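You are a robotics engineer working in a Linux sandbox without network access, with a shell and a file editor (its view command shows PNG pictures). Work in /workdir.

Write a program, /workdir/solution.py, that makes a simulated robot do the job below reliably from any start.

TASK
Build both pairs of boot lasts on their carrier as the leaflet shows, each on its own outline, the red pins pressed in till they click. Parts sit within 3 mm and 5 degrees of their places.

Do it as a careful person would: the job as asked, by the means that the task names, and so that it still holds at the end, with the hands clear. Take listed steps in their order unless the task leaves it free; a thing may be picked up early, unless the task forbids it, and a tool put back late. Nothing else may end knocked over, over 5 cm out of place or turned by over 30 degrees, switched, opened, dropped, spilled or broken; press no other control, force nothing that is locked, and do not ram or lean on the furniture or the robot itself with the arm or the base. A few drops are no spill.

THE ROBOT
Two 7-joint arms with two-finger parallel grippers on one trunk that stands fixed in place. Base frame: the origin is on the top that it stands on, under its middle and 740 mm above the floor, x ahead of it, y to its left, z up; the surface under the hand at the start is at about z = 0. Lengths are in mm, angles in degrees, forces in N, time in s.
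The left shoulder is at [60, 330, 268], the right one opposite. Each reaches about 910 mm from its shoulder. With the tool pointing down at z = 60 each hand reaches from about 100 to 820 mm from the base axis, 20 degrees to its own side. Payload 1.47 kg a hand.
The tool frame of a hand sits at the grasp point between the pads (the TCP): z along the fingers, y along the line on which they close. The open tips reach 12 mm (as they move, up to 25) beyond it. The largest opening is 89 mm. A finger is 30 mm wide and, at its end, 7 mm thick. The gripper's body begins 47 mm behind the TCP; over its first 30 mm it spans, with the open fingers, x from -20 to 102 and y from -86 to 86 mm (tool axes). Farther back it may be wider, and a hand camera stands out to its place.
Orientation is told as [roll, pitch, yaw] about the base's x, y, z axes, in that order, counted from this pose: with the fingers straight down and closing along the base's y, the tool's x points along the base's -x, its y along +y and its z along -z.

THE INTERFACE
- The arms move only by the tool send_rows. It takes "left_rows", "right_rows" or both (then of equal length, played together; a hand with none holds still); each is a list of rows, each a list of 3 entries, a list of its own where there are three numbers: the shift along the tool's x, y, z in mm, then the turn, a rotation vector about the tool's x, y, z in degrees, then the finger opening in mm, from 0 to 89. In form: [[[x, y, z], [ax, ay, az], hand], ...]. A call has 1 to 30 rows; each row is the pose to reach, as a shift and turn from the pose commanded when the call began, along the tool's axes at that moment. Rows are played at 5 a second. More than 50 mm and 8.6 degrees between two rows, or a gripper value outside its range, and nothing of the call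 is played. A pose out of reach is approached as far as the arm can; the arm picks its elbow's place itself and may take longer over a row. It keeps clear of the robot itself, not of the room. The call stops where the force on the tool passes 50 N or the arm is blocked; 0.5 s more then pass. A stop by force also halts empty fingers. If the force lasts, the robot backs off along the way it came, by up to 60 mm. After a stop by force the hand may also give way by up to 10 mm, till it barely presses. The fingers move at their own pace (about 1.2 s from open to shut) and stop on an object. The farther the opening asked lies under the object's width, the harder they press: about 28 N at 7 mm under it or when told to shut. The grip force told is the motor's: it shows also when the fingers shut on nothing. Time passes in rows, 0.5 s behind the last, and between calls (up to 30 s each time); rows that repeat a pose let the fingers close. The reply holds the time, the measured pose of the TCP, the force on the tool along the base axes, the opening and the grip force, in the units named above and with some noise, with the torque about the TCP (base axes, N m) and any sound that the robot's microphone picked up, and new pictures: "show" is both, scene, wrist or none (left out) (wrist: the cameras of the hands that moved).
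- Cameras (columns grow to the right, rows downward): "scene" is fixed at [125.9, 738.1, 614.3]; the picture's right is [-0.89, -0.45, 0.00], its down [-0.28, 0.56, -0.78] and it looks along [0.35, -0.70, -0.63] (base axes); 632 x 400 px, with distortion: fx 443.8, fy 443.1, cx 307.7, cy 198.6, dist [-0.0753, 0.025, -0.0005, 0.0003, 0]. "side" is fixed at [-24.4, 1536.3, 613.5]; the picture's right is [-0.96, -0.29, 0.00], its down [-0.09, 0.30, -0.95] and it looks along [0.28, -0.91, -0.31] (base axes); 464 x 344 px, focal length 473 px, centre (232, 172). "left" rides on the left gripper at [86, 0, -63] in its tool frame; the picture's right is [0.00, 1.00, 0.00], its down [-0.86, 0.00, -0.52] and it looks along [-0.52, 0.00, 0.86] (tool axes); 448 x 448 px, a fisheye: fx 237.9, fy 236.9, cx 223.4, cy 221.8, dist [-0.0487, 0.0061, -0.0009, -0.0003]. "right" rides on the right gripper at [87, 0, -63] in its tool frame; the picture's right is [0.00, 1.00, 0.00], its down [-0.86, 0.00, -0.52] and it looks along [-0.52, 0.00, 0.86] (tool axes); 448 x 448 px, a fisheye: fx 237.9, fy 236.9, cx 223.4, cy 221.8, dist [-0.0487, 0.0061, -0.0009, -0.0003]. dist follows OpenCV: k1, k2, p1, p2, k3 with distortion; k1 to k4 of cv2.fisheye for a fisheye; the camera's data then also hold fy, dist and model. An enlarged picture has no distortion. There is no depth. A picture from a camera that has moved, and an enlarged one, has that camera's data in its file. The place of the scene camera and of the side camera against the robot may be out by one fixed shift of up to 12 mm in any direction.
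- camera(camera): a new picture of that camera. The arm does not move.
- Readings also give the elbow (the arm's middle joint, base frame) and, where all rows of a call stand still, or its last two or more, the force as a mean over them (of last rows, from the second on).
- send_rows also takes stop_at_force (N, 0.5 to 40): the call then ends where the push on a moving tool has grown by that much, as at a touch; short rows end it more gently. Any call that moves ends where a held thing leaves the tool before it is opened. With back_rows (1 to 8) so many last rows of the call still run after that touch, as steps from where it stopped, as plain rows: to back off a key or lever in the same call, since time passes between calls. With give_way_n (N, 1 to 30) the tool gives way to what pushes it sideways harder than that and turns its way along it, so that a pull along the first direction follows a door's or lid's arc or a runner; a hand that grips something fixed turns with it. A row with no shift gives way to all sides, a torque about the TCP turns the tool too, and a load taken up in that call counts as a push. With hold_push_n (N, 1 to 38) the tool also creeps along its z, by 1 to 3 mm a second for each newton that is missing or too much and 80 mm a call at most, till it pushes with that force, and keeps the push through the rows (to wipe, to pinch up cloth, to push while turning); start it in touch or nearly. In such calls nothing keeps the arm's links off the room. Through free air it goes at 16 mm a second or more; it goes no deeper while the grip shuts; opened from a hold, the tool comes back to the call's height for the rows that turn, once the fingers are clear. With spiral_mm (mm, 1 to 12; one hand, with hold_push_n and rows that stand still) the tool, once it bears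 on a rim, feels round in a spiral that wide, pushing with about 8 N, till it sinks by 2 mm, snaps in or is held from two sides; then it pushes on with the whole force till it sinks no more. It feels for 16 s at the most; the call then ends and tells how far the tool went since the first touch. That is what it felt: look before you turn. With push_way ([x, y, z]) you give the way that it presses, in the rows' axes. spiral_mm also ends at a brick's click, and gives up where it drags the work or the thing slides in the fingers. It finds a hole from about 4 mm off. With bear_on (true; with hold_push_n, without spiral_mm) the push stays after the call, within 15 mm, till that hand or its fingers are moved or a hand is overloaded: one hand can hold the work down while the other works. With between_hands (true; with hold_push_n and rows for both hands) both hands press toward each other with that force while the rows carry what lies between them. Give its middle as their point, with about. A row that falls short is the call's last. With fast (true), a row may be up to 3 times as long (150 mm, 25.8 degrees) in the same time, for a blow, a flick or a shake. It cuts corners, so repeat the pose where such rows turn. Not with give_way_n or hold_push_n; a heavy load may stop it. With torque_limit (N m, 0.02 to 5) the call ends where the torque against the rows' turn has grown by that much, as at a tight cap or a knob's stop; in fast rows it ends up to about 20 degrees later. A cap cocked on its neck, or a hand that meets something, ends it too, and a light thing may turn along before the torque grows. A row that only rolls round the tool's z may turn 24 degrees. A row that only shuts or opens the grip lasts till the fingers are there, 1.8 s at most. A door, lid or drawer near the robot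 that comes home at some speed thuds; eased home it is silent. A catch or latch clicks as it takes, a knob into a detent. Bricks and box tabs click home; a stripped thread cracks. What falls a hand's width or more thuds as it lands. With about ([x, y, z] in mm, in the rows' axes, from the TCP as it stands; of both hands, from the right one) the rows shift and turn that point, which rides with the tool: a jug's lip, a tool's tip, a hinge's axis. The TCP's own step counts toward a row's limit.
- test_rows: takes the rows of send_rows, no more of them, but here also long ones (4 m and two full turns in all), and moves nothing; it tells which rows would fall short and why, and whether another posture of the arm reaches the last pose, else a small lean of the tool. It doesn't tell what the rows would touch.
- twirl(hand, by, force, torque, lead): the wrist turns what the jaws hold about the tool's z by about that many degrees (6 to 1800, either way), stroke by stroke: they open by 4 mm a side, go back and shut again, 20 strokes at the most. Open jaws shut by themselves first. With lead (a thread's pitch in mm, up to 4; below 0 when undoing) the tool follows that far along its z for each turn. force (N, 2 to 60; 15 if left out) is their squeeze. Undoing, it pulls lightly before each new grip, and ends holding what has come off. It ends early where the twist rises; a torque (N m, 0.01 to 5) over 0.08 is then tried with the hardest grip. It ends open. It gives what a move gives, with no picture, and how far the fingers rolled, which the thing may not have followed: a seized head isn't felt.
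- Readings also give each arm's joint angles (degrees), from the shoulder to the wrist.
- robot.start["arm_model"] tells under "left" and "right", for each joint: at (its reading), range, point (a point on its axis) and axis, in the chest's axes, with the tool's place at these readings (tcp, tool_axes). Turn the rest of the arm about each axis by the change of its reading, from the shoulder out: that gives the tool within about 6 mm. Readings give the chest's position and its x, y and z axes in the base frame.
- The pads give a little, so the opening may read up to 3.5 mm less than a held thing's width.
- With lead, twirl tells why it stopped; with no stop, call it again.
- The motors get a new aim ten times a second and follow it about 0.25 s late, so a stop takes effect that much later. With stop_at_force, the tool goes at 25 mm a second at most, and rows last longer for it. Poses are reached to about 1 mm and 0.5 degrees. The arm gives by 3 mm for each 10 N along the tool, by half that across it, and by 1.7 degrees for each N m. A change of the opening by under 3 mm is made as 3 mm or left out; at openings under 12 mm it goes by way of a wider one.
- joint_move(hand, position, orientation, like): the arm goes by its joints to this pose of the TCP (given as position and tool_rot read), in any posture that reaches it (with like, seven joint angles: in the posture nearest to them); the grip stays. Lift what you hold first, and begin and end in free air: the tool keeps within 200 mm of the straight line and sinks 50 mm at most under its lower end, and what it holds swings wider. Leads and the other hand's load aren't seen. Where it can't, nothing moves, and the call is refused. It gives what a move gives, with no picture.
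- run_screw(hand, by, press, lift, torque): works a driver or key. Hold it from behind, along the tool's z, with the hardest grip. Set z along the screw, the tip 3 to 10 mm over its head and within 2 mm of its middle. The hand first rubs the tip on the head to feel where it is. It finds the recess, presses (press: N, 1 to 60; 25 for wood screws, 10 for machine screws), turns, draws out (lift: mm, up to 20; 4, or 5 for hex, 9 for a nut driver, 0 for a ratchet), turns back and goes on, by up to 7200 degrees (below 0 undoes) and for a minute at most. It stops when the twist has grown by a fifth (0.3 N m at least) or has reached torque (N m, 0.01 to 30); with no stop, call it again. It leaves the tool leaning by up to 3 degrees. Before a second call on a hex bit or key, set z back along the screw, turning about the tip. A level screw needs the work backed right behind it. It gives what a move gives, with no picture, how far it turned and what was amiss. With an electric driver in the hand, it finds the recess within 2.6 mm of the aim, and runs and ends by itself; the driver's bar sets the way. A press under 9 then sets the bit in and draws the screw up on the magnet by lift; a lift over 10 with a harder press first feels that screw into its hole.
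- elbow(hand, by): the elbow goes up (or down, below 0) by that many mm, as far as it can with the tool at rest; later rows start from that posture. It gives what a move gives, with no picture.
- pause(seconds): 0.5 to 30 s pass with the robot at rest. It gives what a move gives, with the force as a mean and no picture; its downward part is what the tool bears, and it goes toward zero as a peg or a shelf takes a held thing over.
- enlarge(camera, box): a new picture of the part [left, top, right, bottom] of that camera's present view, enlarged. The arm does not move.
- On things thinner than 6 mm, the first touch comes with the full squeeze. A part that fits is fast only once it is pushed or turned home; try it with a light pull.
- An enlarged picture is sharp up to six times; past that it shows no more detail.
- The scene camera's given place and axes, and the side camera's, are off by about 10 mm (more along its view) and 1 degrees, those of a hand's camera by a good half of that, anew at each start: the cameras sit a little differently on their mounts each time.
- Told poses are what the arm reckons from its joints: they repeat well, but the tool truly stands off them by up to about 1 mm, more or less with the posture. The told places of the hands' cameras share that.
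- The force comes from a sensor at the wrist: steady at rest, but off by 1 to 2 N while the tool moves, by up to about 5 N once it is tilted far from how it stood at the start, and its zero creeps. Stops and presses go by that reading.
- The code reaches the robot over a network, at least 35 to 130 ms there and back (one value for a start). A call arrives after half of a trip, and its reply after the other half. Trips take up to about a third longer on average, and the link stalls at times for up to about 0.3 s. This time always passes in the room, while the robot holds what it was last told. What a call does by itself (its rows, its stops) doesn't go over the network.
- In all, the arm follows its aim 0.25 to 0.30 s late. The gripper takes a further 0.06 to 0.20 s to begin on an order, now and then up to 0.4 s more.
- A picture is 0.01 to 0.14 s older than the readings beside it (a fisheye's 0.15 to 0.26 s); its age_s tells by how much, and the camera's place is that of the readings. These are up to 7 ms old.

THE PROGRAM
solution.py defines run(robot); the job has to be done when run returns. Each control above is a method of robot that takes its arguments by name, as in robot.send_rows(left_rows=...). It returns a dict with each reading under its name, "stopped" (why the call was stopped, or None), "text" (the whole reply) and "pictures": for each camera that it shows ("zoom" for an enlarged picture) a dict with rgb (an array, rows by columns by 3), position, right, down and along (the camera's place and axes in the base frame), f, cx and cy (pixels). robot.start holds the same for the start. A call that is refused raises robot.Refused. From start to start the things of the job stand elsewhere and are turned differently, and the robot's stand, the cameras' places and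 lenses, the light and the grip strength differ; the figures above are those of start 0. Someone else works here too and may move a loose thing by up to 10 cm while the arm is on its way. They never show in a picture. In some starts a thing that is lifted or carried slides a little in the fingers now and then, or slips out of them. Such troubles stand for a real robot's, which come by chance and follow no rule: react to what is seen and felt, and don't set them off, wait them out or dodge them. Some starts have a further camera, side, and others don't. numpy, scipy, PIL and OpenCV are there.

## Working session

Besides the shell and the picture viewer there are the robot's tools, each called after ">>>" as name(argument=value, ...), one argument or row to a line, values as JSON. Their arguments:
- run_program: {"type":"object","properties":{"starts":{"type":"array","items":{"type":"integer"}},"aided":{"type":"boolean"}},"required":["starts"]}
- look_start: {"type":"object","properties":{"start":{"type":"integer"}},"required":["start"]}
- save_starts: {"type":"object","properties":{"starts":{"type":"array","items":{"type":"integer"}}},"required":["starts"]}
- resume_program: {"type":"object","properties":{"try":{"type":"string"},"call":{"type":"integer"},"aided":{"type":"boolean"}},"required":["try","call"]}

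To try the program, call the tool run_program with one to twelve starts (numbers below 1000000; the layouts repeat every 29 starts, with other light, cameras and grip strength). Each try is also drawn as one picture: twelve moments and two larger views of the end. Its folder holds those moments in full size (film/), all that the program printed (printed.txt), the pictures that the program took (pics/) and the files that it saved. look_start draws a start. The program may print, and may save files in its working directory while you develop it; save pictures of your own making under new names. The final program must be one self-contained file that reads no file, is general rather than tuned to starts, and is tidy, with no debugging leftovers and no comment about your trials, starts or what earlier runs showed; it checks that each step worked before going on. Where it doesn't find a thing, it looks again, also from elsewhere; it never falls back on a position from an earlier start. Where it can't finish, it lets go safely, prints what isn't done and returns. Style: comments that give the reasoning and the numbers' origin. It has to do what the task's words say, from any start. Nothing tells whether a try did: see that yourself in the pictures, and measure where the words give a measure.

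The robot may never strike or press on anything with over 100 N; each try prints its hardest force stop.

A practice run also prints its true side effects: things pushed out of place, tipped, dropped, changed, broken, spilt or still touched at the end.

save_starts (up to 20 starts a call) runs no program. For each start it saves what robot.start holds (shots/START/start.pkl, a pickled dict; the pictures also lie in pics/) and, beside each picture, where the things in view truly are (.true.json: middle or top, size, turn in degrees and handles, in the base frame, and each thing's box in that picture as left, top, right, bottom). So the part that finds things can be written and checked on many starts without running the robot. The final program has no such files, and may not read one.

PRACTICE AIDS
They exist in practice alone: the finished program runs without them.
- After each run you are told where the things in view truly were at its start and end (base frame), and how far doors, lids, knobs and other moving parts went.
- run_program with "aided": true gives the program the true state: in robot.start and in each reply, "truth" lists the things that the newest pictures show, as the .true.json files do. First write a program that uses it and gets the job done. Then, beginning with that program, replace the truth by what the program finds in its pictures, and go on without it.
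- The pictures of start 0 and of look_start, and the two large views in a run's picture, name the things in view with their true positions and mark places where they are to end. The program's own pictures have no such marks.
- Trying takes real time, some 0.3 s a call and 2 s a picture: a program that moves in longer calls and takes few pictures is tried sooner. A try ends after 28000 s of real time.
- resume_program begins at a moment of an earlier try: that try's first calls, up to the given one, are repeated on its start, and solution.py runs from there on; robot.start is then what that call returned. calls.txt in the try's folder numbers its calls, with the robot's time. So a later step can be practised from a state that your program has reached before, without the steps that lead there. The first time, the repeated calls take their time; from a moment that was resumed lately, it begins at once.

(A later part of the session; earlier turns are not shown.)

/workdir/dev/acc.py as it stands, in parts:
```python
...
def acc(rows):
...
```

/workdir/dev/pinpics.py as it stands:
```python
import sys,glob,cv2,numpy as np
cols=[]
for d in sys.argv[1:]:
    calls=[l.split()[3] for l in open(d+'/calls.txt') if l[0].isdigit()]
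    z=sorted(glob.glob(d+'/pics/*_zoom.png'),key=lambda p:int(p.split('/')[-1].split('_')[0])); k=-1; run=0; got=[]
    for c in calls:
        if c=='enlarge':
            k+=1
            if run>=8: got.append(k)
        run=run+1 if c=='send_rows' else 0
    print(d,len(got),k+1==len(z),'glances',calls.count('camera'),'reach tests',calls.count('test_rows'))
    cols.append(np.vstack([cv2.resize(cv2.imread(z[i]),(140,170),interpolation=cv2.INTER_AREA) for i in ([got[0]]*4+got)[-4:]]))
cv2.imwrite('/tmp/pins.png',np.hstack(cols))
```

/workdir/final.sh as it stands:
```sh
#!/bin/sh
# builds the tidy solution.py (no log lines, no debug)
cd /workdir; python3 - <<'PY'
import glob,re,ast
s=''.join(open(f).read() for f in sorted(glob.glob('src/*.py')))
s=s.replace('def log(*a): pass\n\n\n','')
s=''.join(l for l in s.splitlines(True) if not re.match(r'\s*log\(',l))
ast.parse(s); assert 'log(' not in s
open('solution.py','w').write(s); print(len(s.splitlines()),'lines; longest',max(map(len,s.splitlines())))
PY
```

```bash
cd /workdir && ./final.sh; for s in 503084 100395; do echo == $s; grep "SETBACK\|passed its\| lay " runs/050_start$s/log.txt | cut -c1-140; done; grep "pressed\|passed its\|seated" runs/050_start503084/log.txt | tail -50 | cut -c1-140
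```

```text
1965 lines; longest 100
== 503084
128  225.4 SETBACK build the part slipped out of the fingers
165  287.6 SETBACK build the part is not where it was
177  306.4 SETBACK build the part slipped out of the fingers
337  629.3 SETBACK build the part slipped out of the fingers
387  719.4    STOP stopped in row 5 (left hand): the force on the tool passed its limit at 50 N (the readings
== 100395
230  423.4 SETBACK build the part is not where it was
268  495.4 lay [219.9 -39.3  26.7]r[-179.9    0.1  -59.8] part [205.  -48.7 -30. ]r[ 0.  0. 30.]
 81  133.1 seated 0.99 [-0.1 -0.1 -0.3]r[-0.1 -0.  -0. ] 0
100  171.3 seated 0.99 [0.2 0.1 0.1]r[ 0.  -0.1  0.1] 0
118  204.0 seated 0.99 [0.1 0.5 0.4]r[ 0.  -0.2  0.4] 0
152  262.7 seated 0.97 [-0.5 -0.2 -0.4]r[-0.  -0.1  0.5] 0
201  349.1 seated 1.00 [ 0.2  0.4 -0.3]r[ 0.6 -0.4  0.2] 0
224  399.9 seated 0.98 [0.5 0.2 0. ]r[-0.4 -0.2  0.3] 0
246  446.4 seated 0.97 [0.3 0.1 1.9]r[-0.   1.9 -0.4] 0
266  488.2 seated 0.97 [-0.6  0.1 -0.2]r[ 0.   0.2 -0.4] 0
288  531.5 seated 0.93 [ 0.  -0.1 -0.1]r[ 0.   0.2 -0.1] 0
308  572.4 seated 0.99 [-0.7  0.1  0.1]r[ 0.2  0.3 -0.3] 0
327  607.4 seated 0.98 [-0.8  0.5  0.1]r[ 0.1  0.2 -0.2] 0
361  670.7 seated 0.92 [-0.1 -0.4  0.3]r[ 0.2  0.5 -0.1] 0
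379  702.4 seated 1.00 [-0.4  0.1 11.6]r[0.1 2.2 0.1] 0
381  709.6 pressed 0 [0.5 0.8 1.7]r[ 0.1  0.2 -0.1] [0.  0.2 0.5] [0. 0. 0.] 0
382  711.3 pressed 6 [0.7 0.2 2.8]r[-0.1  0.2 -0.1] [-0.9  0.3  6.2] [-0.5  0.6 -4. ] 0
383  712.9 pressed 8 [0.1 0.4 5.9]r[-0.1  0.2 -0.1] [-1.   0.4  7.6] [-1.5  0.8 -8. ] 0
384  714.6 pressed 12 [-0.1  0.6  6.9]r[-0.2  0.3 -0.1] [-0.8  0.2 12.5] [ -2.2   1.3 -12. ] 0
385  716.3 pressed 18 [0.3 0.9 7.5]r[-0.2  0.2  0. ] [-1.3  0.1 17.6] [ -2.7   1.8 -16. ] 0
386  718.0 pressed 23 [0.7 1.5 8.4]r[-0.4  0.3  0. ] [-1.9 -0.5 22.6] [ -3.8   2.5 -20. ] 0
387  719.4    STOP stopped in row 5 (left hand): the force on the tool passed its limit at 50 N (the readings
387  719.4 pressed 0 [-0.8 -0.5 12.3]r[-0.3  0.2  0. ] [0.2 0.2 0. ] [ -5.6   3.2 -24. ] 1
388  721.1 pressed 8 [ 0.6  1.  12.2]r[-0.3  0.2  0. ] [-2.   1.5  8. ] [ -4.9   3.1 -28. ] 1
392  725.9 seated 1.00 [ 0.9  0.5 -0.7]r[ 1.2 -0.8  0. ] 1
411  764.7 seated 1.00 [-0.6 -0.3  5.6]r[0.1 1.2 0.1] 1
413  772.0 pressed 1 [ 0.4 -0.2  0.6]r[ 0.  -0.1 -0.1] [-0.1  0.   0.7] [0. 0. 0.] 0
414  773.7 pressed 7 [ 1.1 -0.7  0.6]r[ 0.1  0.  -0.1] [-0.9 -0.6  6.8] [-0.3 -0.2 -4. ] 0
415  775.3 pressed 11 [ 0.9 -1.3  1.4]r[ 0.2  0.2 -0.1] [-0.6 -0.5 10.9] [-1.5 -1.2 -8. ] 0
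416  777.0 pressed 10 [0.3 0.3 6. ]r[ 0.3  0.2 -0.1] [ 0.2 -0.3 10.1] [ -2.3  -2.5 -12. ] 1
417  778.7 pressed 16 [ 0.7 -0.2  6.1]r[ 0.3  0.2 -0.1] [-1.4 -1.9 16.5] [ -2.4  -2.5 -16. ] 1
421  783.3 seated 0.98 [ 1.  -0.3 -0.1]r[ 0.2 -1.3  0. ] 2
439  815.4 seated 1.00 [-0.3 -0.1  6.6]r[-0.4  1.4  0.1] 2
441  822.7 pressed 0 [0.4 0.1 1.1]r[ 0.2  0.  -0.2] [ 0.1 -0.3  0.3] [0. 0. 0.] 0
442  824.3 pressed 6 [ 1.1 -0.2  1.4]r[ 0.2  0.1 -0.2] [-0.7 -0.9  6.5] [-0.2 -0.2 -4. ] 0
443  826.0 pressed 11 [ 0.5 -0.4  2.7]r[ 0.3  0.3 -0.2] [-0.5 -1.2 10.6] [-1.4 -1.  -8. ] 0
444  827.7 pressed 10 [0.6 0.5 6.9]r[ 0.4  0.3 -0.2] [-0.2 -0.1  9.6] [ -2.  -2. -12.] 1
445  829.4 pressed 18 [0.9 0.1 7. ]r[ 0.3  0.3 -0.2] [-2.1 -3.  17.8] [ -2.6  -1.8 -16. ] 1
449  834.0 seated 1.00 [ 0.9 -0.5 -0.3]r[ 0.2 -2.1 -0. ] 3
470  874.1 seated 1.00 [0.6 0.1 9.3]r[ 0.4 -0.1  0. ] 3
472  881.2 pressed 1 [-0.4  0.4  0.7]r[ 0.  -0.  -0.1] [0.  0.1 0.8] [0. 0. 0.] 0
473  882.9 pressed 6 [0.4 0.8 0.8]r[-0.2  0.  -0.1] [-0.7  0.4  5.8] [ 0.2  0.4 -4. ] 0
474  884.5 pressed 7 [0.2 0.8 3.8]r[-0.2  0.  -0.1] [-1.2  0.4  6.9] [-0.6  1.1 -8. ] 0
475  886.2 pressed 11 [-0.2  0.8  4.5]r[-0.4  0.1 -0.1] [-0.6  0.5 10.9] [ -1.5   1.9 -12. ] 0
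476  887.9 pressed 15 [0.1 0.9 5.1]r[-0.6  0.2 -0.1] [-1.1  0.4 15.4] [ -1.8   2.8 -16. ] 0
477  889.6 pressed 19 [-0.2  1.5  5.8]r[-0.8  0.5 -0. ] [-1.7  0.4 19.1] [ -2.6   3.7 -20. ] 0
478  891.2 pressed 20 [-1.1 -0.3 10. ]r[-0.8  0.6 -0. ] [-1.6  1.2 19.9] [ -3.7   5.  -24. ] 1
479  892.9 pressed 24 [-1.1 -0.2 10.1]r[-1.   0.6 -0. ] [-1.5  1.3 23.7] [ -3.9   5.6 -28. ] 1
483  898.3 seated 1.00 [ 0.9  0.7 -0.1]r[-0.2 -0.6  0. ] 4
```

```bash
cd /workdir && cmp solution.py /tmp/final_v1.py && cmp solution.py runs/049_start100395/solution.py && echo identical
```

```text
identical
```

>>> run_program(
  starts=[848100,33132,537516,453933,509350,642067,478765,471079,730587],
)

```text
start 848100: the program ran to its end; ended at 763 s after 405 calls; force stops 0; side effects: none; picture: runs/051_start848100/film.png
truly, at the start (base frame, mm): last carrier middle [364.0, -186.0, 14.0], turned -96.0 degrees; yellow heel piece middle [496.0, 127.0, 42.0], turned -3.0 degrees; yellow left forepart middle [204.0, -426.0, 25.0], turned -3.0 degrees; yellow instep block middle [385.0, 35.0, 27.0], turned -3.0 degrees; yellow heel piece middle [430.0, -446.0, 42.0], turned -8.0 degrees; yellow right forepart middle [271.0, 155.0, 25.0], turned -8.0 degrees; yellow instep block middle [320.0, -543.0, 27.0], turned -8.0 degrees; blue heel piece middle [482.0, 24.0, 42.0], turned -5.0 degrees; blue left forepart middle [202.0, -534.0, 26.0], turned -5.0 degrees; blue instep block middle [396.0, 140.0, 27.0], turned -5.0 degrees; blue heel piece middle [417.0, -550.0, 42.0], turned -9.0 degrees; blue right forepart middle [267.0, 49.0, 26.0], turned -9.0 degrees; blue instep block middle [330.0, -437.0, 27.0], turned -9.0 degrees; red lock pin middle [350.0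, 92.0, 28.0], turned 84.0 degrees; red lock pin middle [439.0, 83.0, 28.0], turned 84.0 degrees; red lock pin middle [284.0, -487.0, 28.0], turned 84.0 degrees
truly, at the end (base frame, mm): last carrier middle [364.0, -186.0, 14.0], turned -96.0 degrees; yellow heel piece middle [325.0, -141.0, 49.0], turned -6.0 degrees; yellow left forepart middle [403.0, -72.0, 32.0], turned -7.0 degrees; yellow instep block middle [369.0, -146.0, 64.0], turned -6.0 degrees; yellow heel piece middle [334.0, -62.0, 49.0], turned -6.0 degrees; yellow right forepart middle [395.0, -147.0, 32.0], turned -6.0 degrees; yellow instep block middle [378.0, -67.0, 64.0], turned -7.0 degrees; blue heel piece middle [305.0, -300.0, 49.0], turned -6.0 degrees; blue left forepart middle [393.0, -232.0, 34.0], turned -6.0 degrees; blue instep block middle [352.0, -306.0, 64.0], turned -7.0 degrees; blue heel piece middle [314.0, -221.0, 49.0], turned -6.0 degrees; blue right forepart middle [384.0, -308.0, 34.0], turned -6.0 degrees; blue instep block middle [361.0, -226.0, 64.0], turned -6.0 degrees; red lock pin middle [360.0, -307.0, 52.0], turned 147.0 degrees; red lock pin middle [369.0, -227.0, 52.0], turned -163.0 degrees; red lock pin middle [378.0, -147.0, 52.0], turned 110.0 degrees

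start 33132: the program ran to its end; ended at 851 s after 446 calls; force stops 0; side effects: none; picture: runs/051_start33132/film.png
truly, at the start (base frame, mm): last carrier middle [340.0, 5.0, 14.0], turned 170.0 degrees; yellow heel piece middle [502.0, 338.0, 42.0], turned 8.0 degrees; yellow left forepart middle [253.0, -235.0, 25.0], turned 8.0 degrees; yellow instep block middle [410.0, 227.0, 27.0], turned 8.0 degrees; yellow heel piece middle [478.0, -211.0, 42.0], turned 3.0 degrees; yellow right forepart middle [275.0, 323.0, 25.0], turned 3.0 degrees; yellow instep block middle [388.0, -328.0, 27.0], turned 3.0 degrees; blue heel piece middle [507.0, 234.0, 42.0], turned 6.0 degrees; blue left forepart middle [271.0, -341.0, 26.0], turned 6.0 degrees; blue instep block middle [401.0, 333.0, 27.0], turned 6.0 degrees; blue heel piece middle [486.0, -316.0, 42.0], turned 2.0 degrees; blue right forepart middle [291.0, 218.0, 26.0], turned 2.0 degrees; blue instep block middle [378.0, -222.0, 27.0], turned 2.0 degrees; red lock pin middle [364.0, 277.0, 28.0], turned 95.0 degrees; red lock pin middle [454.0, 284.0, 28.0], turned 95.0 degrees; red lock pin middle [342.0, -279.0, 28.0], turned 95.0 degrees
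truly, at the end (base frame, mm): last carrier middle [340.0, 5.0, 14.0], turned 170.0 degrees; yellow heel piece middle [387.0, 40.0, 49.0], turned -101.0 degrees; yellow left forepart middle [452.0, -43.0, 32.0], turned -101.0 degrees; yellow instep block middle [459.0, -18.0, 64.0], turned -100.0 degrees; yellow heel piece middle [466.0, 26.0, 49.0], turned -100.0 degrees; yellow right forepart middle [376.0, -29.0, 32.0], turned -99.0 degrees; yellow instep block middle [379.0, -4.0, 64.0], turned -99.0 degrees; blue heel piece middle [309.0, 57.0, 49.0], turned -100.0 degrees; blue left forepart middle [293.0, -21.0, 34.0], turned -100.0 degrees; blue instep block middle [222.0, 25.0, 64.0], turned -100.0 degrees; blue heel piece middle [230.0, 71.0, 49.0], turned -100.0 degrees; blue right forepart middle [219.0, -8.0, 34.0], turned -100.0 degrees; blue instep block middle [301.0, 11.0, 64.0], turned -100.0 degrees; red lock pin middle [378.0, -12.0, 52.0], turned -5.0 degrees; red lock pin middle [457.0, -26.0, 52.0], turned -66.0 degrees; red lock pin middle [221.0, 16.0, 52.0], turned -5.0 degrees

start 537516: the program ran to its end; ended at 836 s after 451 calls; force stops 0; side effects: none; picture: runs/051_start537516/film.png
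truly, at the start (base frame, mm): last carrier middle [406.0, -1.0, 14.0], turned -79.0 degrees; yellow heel piece middle [443.0, 336.0, 42.0], turned 14.0 degrees; yellow left forepart middle [306.0, -269.0, 25.0], turned 12.0 degrees; yellow instep block middle [362.0, 216.0, 27.0], turned 14.0 degrees; yellow heel piece middle [530.0, -230.0, 42.0], turned 7.0 degrees; yellow right forepart middle [219.0, 298.0, 25.0], turned 9.0 degrees; yellow instep block middle [448.0, -352.0, 27.0], turned 7.0 degrees; blue heel piece middle [459.0, 233.0, 42.0], turned 12.0 degrees; blue left forepart middle [332.0, -373.0, 26.0], turned 10.0 degrees; blue instep block middle [343.0, 320.0, 27.0], turned 12.0 degrees; blue heel piece middle [544.0, -334.0, 42.0], turned 6.0 degrees; blue right forepart middle [245.0, 196.0, 26.0], turned 8.0 degrees; blue instep block middle [431.0, -247.0, 27.0], turned 6.0 degrees; red lock pin middle [312.0, 261.0, 28.0], turned 101.0 degrees; red lock pin middle [401.0, 277.0, 28.0], turned 101.0 degrees; red lock pin middle [399.0, -307.0, 28.0], turned 99.0 degrees
truly, at the end (base frame, mm): last carrier middle [406.0, -1.0, 14.0], turned -80.0 degrees; yellow heel piece middle [342.0, 109.0, 49.0], turned 11.0 degrees; yellow left forepart middle [411.0, 121.0, 32.0], turned 11.0 degrees; yellow instep block middle [385.0, 117.0, 64.0], turned 11.0 degrees; yellow heel piece middle [356.0, 30.0, 49.0], turned 11.0 degrees; yellow right forepart middle [426.0, 45.0, 32.0], turned 11.0 degrees; yellow instep block middle [401.0, 38.0, 64.0], turned 11.0 degrees; blue heel piece middle [382.0, -128.0, 49.0], turned 11.0 degrees; blue left forepart middle [447.0, -37.0, 34.0], turned 11.0 degrees; blue instep block middle [429.0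, -119.0, 64.0], turned 11.0 degrees; blue heel piece middle [368.0, -50.0, 49.0], turned 10.0 degrees; blue right forepart middle [460.0, -111.0, 34.0], turned 11.0 degrees; blue instep block middle [414.0, -41.0, 64.0], turned 11.0 degrees; red lock pin middle [437.0, -117.0, 52.0], turned 112.0 degrees; red lock pin middle [394.0, 119.0, 52.0], turned 109.0 degrees; red lock pin middle [422.0, -39.0, 52.0], turned 110.0 degrees

start 453933: the program ran to its end; ended at 858 s after 437 calls; force stops 1, the hardest at 50 N; side effects: none; picture: runs/051_start453933/film.png
truly, at the start (base frame, mm): last carrier middle [306.0, -106.0, 14.0], turned -1.0 degrees; yellow heel piece middle [532.0, 239.0, 42.0], turned -3.0 degrees; yellow left forepart middle [254.0, -323.0, 25.0], turned 1.0 degrees; yellow instep block middle [421.0, 146.0, 27.0], turned -3.0 degrees; yellow heel piece middle [481.0, -330.0, 42.0], turned -4.0 degrees; yellow right forepart middle [306.0, 266.0, 25.0], turned -8.0 degrees; yellow instep block middle [376.0, -433.0, 27.0], turned -4.0 degrees; blue heel piece middle [518.0, 136.0, 42.0], turned -5.0 degrees; blue left forepart middle [258.0, -431.0, 26.0], turned -1.0 degrees; blue instep block middle [432.0, 252.0, 27.0], turned -5.0 degrees; blue heel piece middle [473.0, -435.0, 42.0], turned -5.0 degrees; blue right forepart middle [303.0, 160.0, 26.0], turned -9.0 degrees; blue instep block middle [380.0, -327.0, 27.0], turned -5.0 degrees; red lock pin middle [385.0, 204.0, 28.0], turned 84.0 degrees; red lock pin middle [475.0, 195.0, 28.0], turned 84.0 degrees; red lock pin middle [337.0, -379.0, 28.0], turned 88.0 degrees
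truly, at the end (base frame, mm): last carrier middle [306.0, -106.0, 14.0], turned -1.0 degrees; yellow heel piece middle [185.0, -148.0, 49.0], turned 89.0 degrees; yellow left forepart middle [188.0, -78.0, 32.0], turned 89.0 degrees; yellow instep block middle [267.0, -104.0, 64.0], turned 88.0 degrees; yellow heel piece middle [266.0, -149.0, 49.0], turned 88.0 degrees; yellow right forepart middle [266.0, -78.0, 32.0], turned 88.0 degrees; yellow instep block middle [186.0, -104.0, 64.0], turned 89.0 degrees; blue heel piece middle [426.0, -155.0, 49.0], turned 89.0 degrees; blue left forepart middle [348.0, -74.0, 34.0], turned 89.0 degrees; blue instep block middle [427.0, -107.0, 64.0], turned 89.0 degrees; blue heel piece middle [345.0, -153.0, 49.0], turned 89.0 degrees; blue right forepart middle [425.0, -75.0, 34.0], turned 88.0 degrees; blue instep block middle [346.0, -106.0, 64.0], turned 88.0 degrees; red lock pin middle [427.0, -99.0, 52.0], turned 143.0 degrees; red lock pin middle [186.0, -95.0, 52.0], turned 113.0 degrees; red lock pin middle [346.0, -98.0, 52.0], turned 177.0 degrees

start 509350: the program ran to its end; ended at 795 s after 431 calls; force stops 1, the hardest at 50 N; side effects: none; picture: runs/051_start509350/film.png
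truly, at the start (base frame, mm): last carrier middle [388.0, -19.0, 14.0], turned -96.0 degrees; yellow heel piece middle [520.0, 294.0, 42.0], turned -3.0 degrees; yellow left forepart middle [235.0, -226.0, 25.0], turned -3.0 degrees; yellow instep block middle [409.0, 202.0, 27.0], turned -3.0 degrees; yellow heel piece middle [461.0, -248.0, 42.0], turned -8.0 degrees; yellow right forepart middle [295.0, 322.0, 25.0], turned -8.0 degrees; yellow instep block middle [349.0, -344.0, 27.0], turned -8.0 degrees; blue heel piece middle [506.0, 190.0, 42.0], turned -5.0 degrees; blue left forepart middle [232.0, -334.0, 26.0], turned -5.0 degrees; blue instep block middle [420.0, 307.0, 27.0], turned -5.0 degrees; blue heel piece middle [447.0, -352.0, 42.0], turned -9.0 degrees; blue right forepart middle [290.0, 216.0, 26.0], turned -9.0 degrees; blue instep block middle [361.0, -239.0, 27.0], turned -9.0 degrees; red lock pin middle [373.0, 259.0, 28.0], turned 84.0 degrees; red lock pin middle [463.0, 249.0, 28.0], turned 84.0 degrees; red lock pin middle [314.0, -288.0, 28.0], turned 84.0 degrees
truly, at the end (base frame, mm): last carrier middle [388.0, -19.0, 14.0], turned -96.0 degrees; yellow heel piece middle [358.0, 105.0, 49.0], turned -6.0 degrees; yellow left forepart middle [427.0, 97.0, 32.0], turned -6.0 degrees; yellow instep block middle [402.0, 101.0, 64.0], turned -6.0 degrees; yellow heel piece middle [349.0, 26.0, 49.0], turned -6.0 degrees; yellow right forepart middle [419.0, 20.0, 32.0], turned -6.0 degrees; yellow instep block middle [393.0, 21.0, 64.0], turned -6.0 degrees; blue heel piece middle [329.0, -133.0, 49.0], turned -6.0 degrees; blue left forepart middle [417.0, -64.0, 34.0], turned -6.0 degrees; blue instep block middle [376.0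, -138.0, 64.0], turned -6.0 degrees; blue heel piece middle [338.0, -53.0, 49.0], turned -6.0 degrees; blue right forepart middle [408.0, -139.0, 34.0], turned -6.0 degrees; blue instep block middle [385.0, -58.0, 64.0], turned -6.0 degrees; red lock pin middle [402.0, 20.0, 52.0], turned 77.0 degrees; red lock pin middle [410.0, 100.0, 52.0], turned -12.0 degrees; red lock pin middle [384.0, -139.0, 52.0], turned 78.0 degrees

start 642067: the program ran to its end; ended at 819 s after 431 calls; force stops 1, the hardest at 50 N; side effects: none; picture: runs/051_start642067/film.png
truly, at the start (base frame, mm): last carrier middle [364.0, -217.0, 14.0], turned -104.0 degrees; yellow heel piece middle [537.0, 88.0, 42.0], turned -11.0 degrees; yellow left forepart middle [184.0, -401.0, 25.0], turned -11.0 degrees; yellow instep block middle [414.0, 12.0, 27.0], turned -11.0 degrees; yellow heel piece middle [404.0, -454.0, 42.0], turned -16.0 degrees; yellow right forepart middle [318.0, 147.0, 25.0], turned -16.0 degrees; yellow instep block middle [280.0, -534.0, 27.0], turned -16.0 degrees; blue heel piece middle [508.0, -12.0, 42.0], turned -13.0 degrees; blue left forepart middle [165.0, -507.0, 26.0], turned -13.0 degrees; blue instep block middle [440.0, 116.0, 27.0], turned -13.0 degrees; blue heel piece middle [376.0, -555.0, 42.0], turned -17.0 degrees; blue right forepart middle [299.0, 43.0, 26.0], turned -17.0 degrees; blue instep block middle [306.0, -431.0, 27.0], turned -17.0 degrees; red lock pin middle [387.0, 74.0, 28.0], turned 76.0 degrees; red lock pin middle [474.0, 52.0, 28.0], turned 76.0 degrees; red lock pin middle [253.0, -473.0, 28.0], turned 76.0 degrees
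truly, at the end (base frame, mm): last carrier middle [364.0, -217.0, 14.0], turned -104.0 degrees; yellow heel piece middle [332.0, -168.0, 49.0], turned -14.0 degrees; yellow left forepart middle [419.0, -109.0, 32.0], turned -14.0 degrees; yellow instep block middle [394.0, -102.0, 64.0], turned -15.0 degrees; yellow heel piece middle [352.0, -90.0, 49.0], turned -15.0 degrees; yellow right forepart middle [400.0, -184.0, 32.0], turned -14.0 degrees; yellow instep block middle [375.0, -179.0, 64.0], turned -14.0 degrees; blue heel piece middle [290.0, -322.0, 49.0], turned -14.0 degrees; blue left forepart middle [386.0, -266.0, 34.0], turned -14.0 degrees; blue instep block middle [336.0, -334.0, 64.0], turned -15.0 degrees; blue heel piece middle [310.0, -244.0, 49.0], turned -14.0 degrees; blue right forepart middle [368.0, -341.0, 34.0], turned -15.0 degrees; blue instep block middle [355.0, -256.0, 64.0], turned -14.0 degrees; red lock pin middle [364.0, -258.0, 52.0], turned 151.0 degrees; red lock pin middle [383.0, -181.0, 52.0], turned -179.0 degrees; red lock pin middle [343.0, -336.0, 52.0], turned 91.0 degrees

start 478765: the program ran to its end; ended at 847 s after 439 calls; force stops 0; side effects: none; picture: runs/051_start478765/film.png
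truly, at the start (base frame, mm): last carrier middle [351.0, -52.0, 14.0], turned 18.0 degrees; yellow heel piece middle [482.0, 277.0, 42.0], turned 6.0 degrees; yellow left forepart middle [264.0, -283.0, 25.0], turned 8.0 degrees; yellow instep block middle [387.0, 168.0, 27.0], turned 6.0 degrees; yellow heel piece middle [489.0, -261.0, 42.0], turned 3.0 degrees; yellow right forepart middle [255.0, 270.0, 25.0], turned 1.0 degrees; yellow instep block middle [398.0, -377.0, 27.0], turned 3.0 degrees; blue heel piece middle [484.0, 172.0, 42.0], turned 4.0 degrees; blue left forepart middle [281.0, -389.0, 26.0], turned 6.0 degrees; blue instep block middle [382.0, 274.0, 27.0], turned 4.0 degrees; blue heel piece middle [496.0, -366.0, 42.0], turned 2.0 degrees; blue right forepart middle [268.0, 164.0, 26.0], turned 0.0 degrees; blue instep block middle [389.0, -271.0, 27.0], turned 2.0 degrees; red lock pin middle [343.0, 220.0, 28.0], turned 93.0 degrees; red lock pin middle [433.0, 224.0, 28.0], turned 93.0 degrees; red lock pin middle [353.0, -328.0, 28.0], turned 95.0 degrees
truly, at the end (base frame, mm): last carrier middle [352.0, -52.0, 14.0], turned 19.0 degrees; yellow heel piece middle [327.0, -106.0, 49.0], turned 109.0 degrees; yellow left forepart middle [232.0, -65.0, 32.0], turned 108.0 degrees; yellow instep block middle [313.0, -64.0, 64.0], turned 108.0 degrees; yellow heel piece middle [252.0, -132.0, 49.0], turned 107.0 degrees; yellow right forepart middle [303.0, -40.0, 32.0], turned 109.0 degrees; yellow instep block middle [239.0, -89.0, 64.0], turned 107.0 degrees; blue heel piece middle [480.0, -58.0, 49.0], turned 109.0 degrees; blue left forepart middle [381.0, -7.0, 34.0], turned 108.0 degrees; blue instep block middle [389.0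, -39.0, 64.0], turned 108.0 degrees; blue heel piece middle [404.0, -84.0, 49.0], turned 108.0 degrees; blue right forepart middle [453.0, 17.0, 34.0], turned 108.0 degrees; blue instep block middle [465.0, -14.0, 64.0], turned 108.0 degrees; red lock pin middle [462.0, -5.0, 52.0], turned -158.0 degrees; red lock pin middle [387.0, -31.0, 52.0], turned 141.0 degrees; red lock pin middle [310.0, -56.0, 52.0], turned -156.0 degrees

start 471079: the program ran to its end; ended at 805 s after 432 calls; force stops 1, the hardest at 50 N; side effects: none; picture: runs/051_start471079/film.png
truly, at the start (base frame, mm): last carrier middle [400.0, -17.0, 14.0], turned -97.0 degrees; yellow heel piece middle [533.0, 302.0, 42.0], turned -5.0 degrees; yellow left forepart middle [239.0, -239.0, 25.0], turned -6.0 degrees; yellow instep block middle [418.0, 214.0, 27.0], turned -5.0 degrees; yellow heel piece middle [464.0, -273.0, 42.0], turned -11.0 degrees; yellow right forepart middle [309.0, 338.0, 25.0], turned -10.0 degrees; yellow instep block middle [347.0, -363.0, 27.0], turned -11.0 degrees; blue heel piece middle [514.0, 199.0, 42.0], turned -7.0 degrees; blue left forepart middle [230.0, -347.0, 26.0], turned -8.0 degrees; blue instep block middle [433.0, 319.0, 27.0], turned -7.0 degrees; blue heel piece middle [444.0, -376.0, 42.0], turned -12.0 degrees; blue right forepart middle [300.0, 233.0, 26.0], turned -11.0 degrees; blue instep block middle [364.0, -258.0, 27.0], turned -12.0 degrees; red lock pin middle [385.0, 273.0, 28.0], turned 82.0 degrees; red lock pin middle [474.0, 260.0, 28.0], turned 82.0 degrees; red lock pin middle [315.0, -305.0, 28.0], turned 81.0 degrees
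truly, at the end (base frame, mm): last carrier middle [400.0, -17.0, 14.0], turned -97.0 degrees; yellow heel piece middle [371.0, 108.0, 49.0], turned -7.0 degrees; yellow left forepart middle [440.0, 98.0, 32.0], turned -7.0 degrees; yellow instep block middle [415.0, 103.0, 64.0], turned -7.0 degrees; yellow heel piece middle [362.0, 28.0, 49.0], turned -7.0 degrees; yellow right forepart middle [432.0, 21.0, 32.0], turned -6.0 degrees; yellow instep block middle [406.0, 22.0, 64.0], turned -7.0 degrees; blue heel piece middle [340.0, -130.0, 49.0], turned -7.0 degrees; blue left forepart middle [428.0, -61.0, 34.0], turned -6.0 degrees; blue instep block middle [387.0, -136.0, 64.0], turned -6.0 degrees; blue heel piece middle [349.0, -51.0, 49.0], turned -7.0 degrees; blue right forepart middle [420.0, -138.0, 34.0], turned -7.0 degrees; blue instep block middle [396.0, -56.0, 64.0], turned -7.0 degrees; red lock pin middle [414.0, 22.0, 52.0], turned 74.0 degrees; red lock pin middle [424.0, 102.0, 52.0], turned -15.0 degrees; red lock pin middle [395.0, -137.0, 52.0], turned 74.0 degrees

start 730587: the program ran to its end; ended at 1054 s after 568 calls; force stops 0; side effects: none; picture: runs/051_start730587/film.png
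truly, at the start (base frame, mm): last carrier middle [404.0, -20.0, 14.0], turned -96.0 degrees; yellow heel piece middle [532.0, 295.0, 42.0], turned -3.0 degrees; yellow left forepart middle [253.0, -229.0, 25.0], turned -3.0 degrees; yellow instep block middle [421.0, 201.0, 27.0], turned -3.0 degrees; yellow heel piece middle [479.0, -248.0, 42.0], turned -8.0 degrees; yellow right forepart middle [306.0, 320.0, 25.0], turned -8.0 degrees; yellow instep block middle [368.0, -345.0, 27.0], turned -8.0 degrees; blue heel piece middle [518.0, 191.0, 42.0], turned -5.0 degrees; blue left forepart middle [251.0, -336.0, 26.0], turned -5.0 degrees; blue instep block middle [431.0, 307.0, 27.0], turned -5.0 degrees; blue heel piece middle [466.0, -352.0, 42.0], turned -9.0 degrees; blue right forepart middle [303.0, 214.0, 26.0], turned -9.0 degrees; blue instep block middle [379.0, -240.0, 27.0], turned -9.0 degrees; red lock pin middle [385.0, 259.0, 28.0], turned 84.0 degrees; red lock pin middle [475.0, 250.0, 28.0], turned 84.0 degrees; red lock pin middle [332.0, -289.0, 28.0], turned 84.0 degrees
truly, at the end (base frame, mm): last carrier middle [403.0, -20.0, 14.0], turned -96.0 degrees; yellow heel piece middle [364.0, 24.0, 49.0], turned -5.0 degrees; yellow left forepart middle [441.0, 96.0, 32.0], turned -5.0 degrees; yellow instep block middle [416.0, 101.0, 64.0], turned -6.0 degrees; yellow heel piece middle [372.0, 105.0, 49.0], turned -5.0 degrees; yellow right forepart middle [435.0, 20.0, 32.0], turned -5.0 degrees; yellow instep block middle [410.0, 21.0, 64.0], turned -4.0 degrees; blue heel piece middle [346.0, -134.0, 49.0], turned -5.0 degrees; blue left forepart middle [433.0, -65.0, 34.0], turned -5.0 degrees; blue instep block middle [393.0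, -138.0, 64.0], turned -4.0 degrees; blue heel piece middle [353.0, -55.0, 49.0], turned -6.0 degrees; blue right forepart middle [425.0, -139.0, 34.0], turned -5.0 degrees; blue instep block middle [400.0, -60.0, 64.0], turned -5.0 degrees; red lock pin middle [401.0, -138.0, 52.0], turned 81.0 degrees; red lock pin middle [409.0, -60.0, 52.0], turned -11.0 degrees; red lock pin middle [418.0, 20.0, 52.0], turned 78.0 degrees
```

```bash
cd /workdir && cmp solution.py /tmp/final_v1.py && echo identical; ls -d runs/05* | tail -12; cat runs/051_*/printed.txt | wc -c; python3 dev/pinpics.py runs/051_*; cd dev; python3 -c "
from acc import *
acc([[364,-186,-96,325,-141,334,-62,305,-300,314,-221,403,-72,-7,395,-147,-6,393,-232,-6,384,-308,-6],
[340,5,170,387,40,466,26,309,57,230,71,452,-43,-101,376,-29,-99,293,-21,-100,219,-8,-100],
[406,-1,-80,342,109,356,30,382,-128,368,-50,411,121,11,426,45,11,447,-37,11,460,-111,11],
[306,-106,-1,185,-148,266,-149,426,-155,345,-153,188,-78,89,266,-78,88,348,-74,89,425,-75,88],
[388,-19,-96,358,105,349,26,329,-133,338,-53,427,97,-6,419,20,-6,417,-64,-6,408,-139,-6],
[364,-217,-104,332,-168,352,-90,290,-322,310,-244,419,-109,-14,400,-184,-14,386,-266,-14,368,-341,-15],
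[352,-52,19,327,-106,252,-132,480,-58,404,-84,232,-65,108,303,-40,109,381,-7,108,453,17,108],
[400,-17,-97,371,108,362,28,340,-130,349,-51,440,98,-7,432,21,-6,428,-61,-6,420,-138,-7],
[403,-20,-96,364,24,372,105,346,-134,353,-55,441,96,-5,435,20,-5,433,-65,-5,425,-139,-5]])"
```

```text
identical
runs/050_start100395
runs/050_start503084
runs/051_start33132
runs/051_start453933
runs/051_start471079
runs/051_start478765
runs/051_start509350
runs/051_start537516
runs/051_start642067
runs/051_start730587
runs/051_start848100
0
runs/051_start33132 3 True glances 11 reach tests 16
runs/051_start453933 4 True glances 10 reach tests 16
runs/051_start471079 4 True glances 11 reach tests 16
runs/051_start478765 4 True glances 11 reach tests 16
runs/051_start509350 4 True glances 11 reach tests 16
runs/051_start537516 4 True glances 13 reach tests 16
runs/051_start642067 4 True glances 14 reach tests 17
runs/051_start730587 4 True glances 33 reach tests 20
runs/051_start848100 4 True glances 10 reach tests 16
[ 0.3 -1.  -0.8] [0.4 0.4 0.2] [ 0.7 -0.7  0.2] [-0.1 -1.3  0.2]
[ 1.   0.1 -0.9] [ 0.6 -0.3  1.1] [0.4 0.1 0.1] [0.5 1.  0.1]
[0.6 1.1 0.7] [1.7 0.6 0.7] [ 0.8 -0.3  0.7] [0.3 0.5 0.7]
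[ 0.2  0.1 -0.1] [ 1.4 -1.  -1.1] [-0.2  0.7 -0.1] [ 0.1 -0.4 -1.1]
[0.  0.8 0.2] [0.4 0.3 0.2] [0.6 0.1 0.2] [-0.3  0.6  0.2]
[ 0.4 -0.3  0.2] [ 0.3 -0.8  0.2] [-0.  -0.2  0.2] [ 0.9 -1.3 -0.8]
[ 0.  -1.  -0.6] [1.  0.6 0.4] [ 0.5 -0.3 -0.6] [ 0.2 -0.2 -0.6]
[-0.2  0.2 -0.2] [ 1.1 -0.3  0.8] [-0.   1.4  0.8] [ 1.2 -0.  -0.2]
[-0.   0.4  0.7] [1.5 1.  0.7] [ 1.  -0.2  0.7] [0.4 1.4 0.7]
```

View /tmp/pins.png

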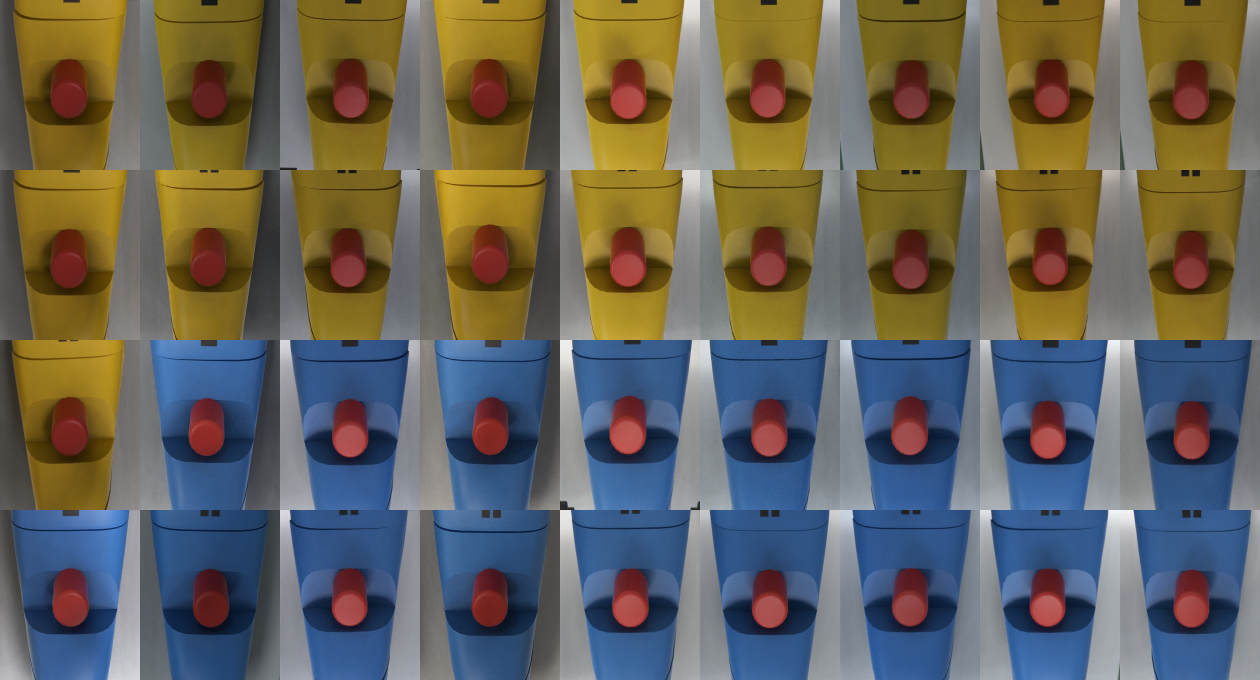

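```bash
cd /workdir && cat > dev/pat.py <<'EOF'
import sys
for d in sys.argv[1:]:
    s=''.join(l.split()[3][0] for l in open(d+'/calls.txt') if l[0].isdigit())
    print(d); print('  '+'\n  '.join(f'{i} '+p for i,p in enumerate(s.split('t')) if i and ('c' in p or len(p)<12 or len(sys.argv)==2 and i>12)))
EOF
python3 dev/pat.py runs/051_start33132; python3 - <<'EOF'
import glob,cv2,numpy as np
z=sorted(glob.glob('runs/051_start33132/pics/*_zoom.png'),key=lambda p:int(p.split('/')[-1].split('_')[0]))[-32:]
ims=[cv2.resize(cv2.imread(p),(140,160),interpolation=cv2.INTER_AREA) for p in z]
cv2.imwrite('/tmp/m.png',np.vstack([np.hstack(ims[i:i+8]) for i in range(0,32,8)]))
EOF
```

```text
runs/051_start33132
  13 esessseesesessssessssssssses
  14 esesseesesessssesssssssssessjs
  15 esesseesesessssjsessssssssses
  16 esessseesesessssjsesssssssssssjsessjs
```

View /tmp/m.png

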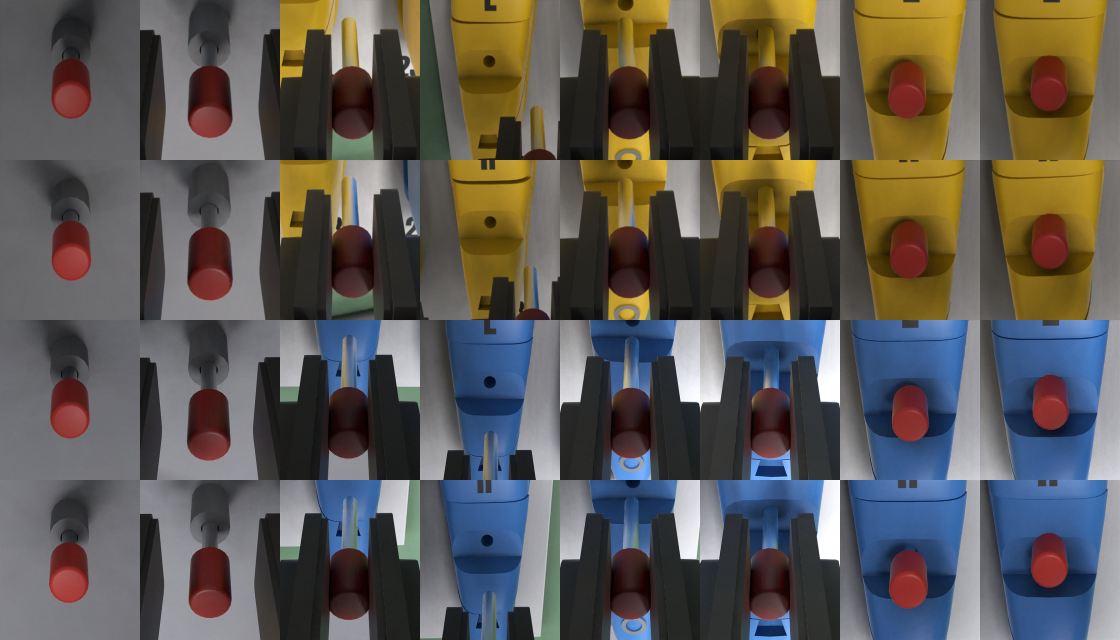

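```bash
cd /workdir && python3 dev/pat.py runs/051_start730587 runs/051_start642067 runs/051_start537516 runs/049_start100395 runs/049_start30803 runs/049_start419501 runs/049_start503084 runs/049_start622611
```

```text
runs/051_start730587
  1 esessscscessjs
  3 esessessssscsces
  4 sesessssssjscsceeeessjs
  5 sesessssssseeeseesjseesssssscsceees
  16 esesseesesesssssesscscescscesscscs
  18 esesseesesessssesssssssssescscsjscscscscssjscscees
runs/051_start642067
  16 sescscescsces
runs/051_start537516
  12 esesseesesesssssescsces
runs/049_start100395
  2 escscees
  3 esesscscees
  12 esessscsces
  13 esessscsces
runs/049_start30803
  1 esessscsceees
  13 esessscsces
runs/049_start419501
  3 escsces
  13 esesseesesesssssescsces
runs/049_start503084
  5 esessscsces
  13 esesseesesesssssescsces
runs/049_start622611
  16 sesscsces
```

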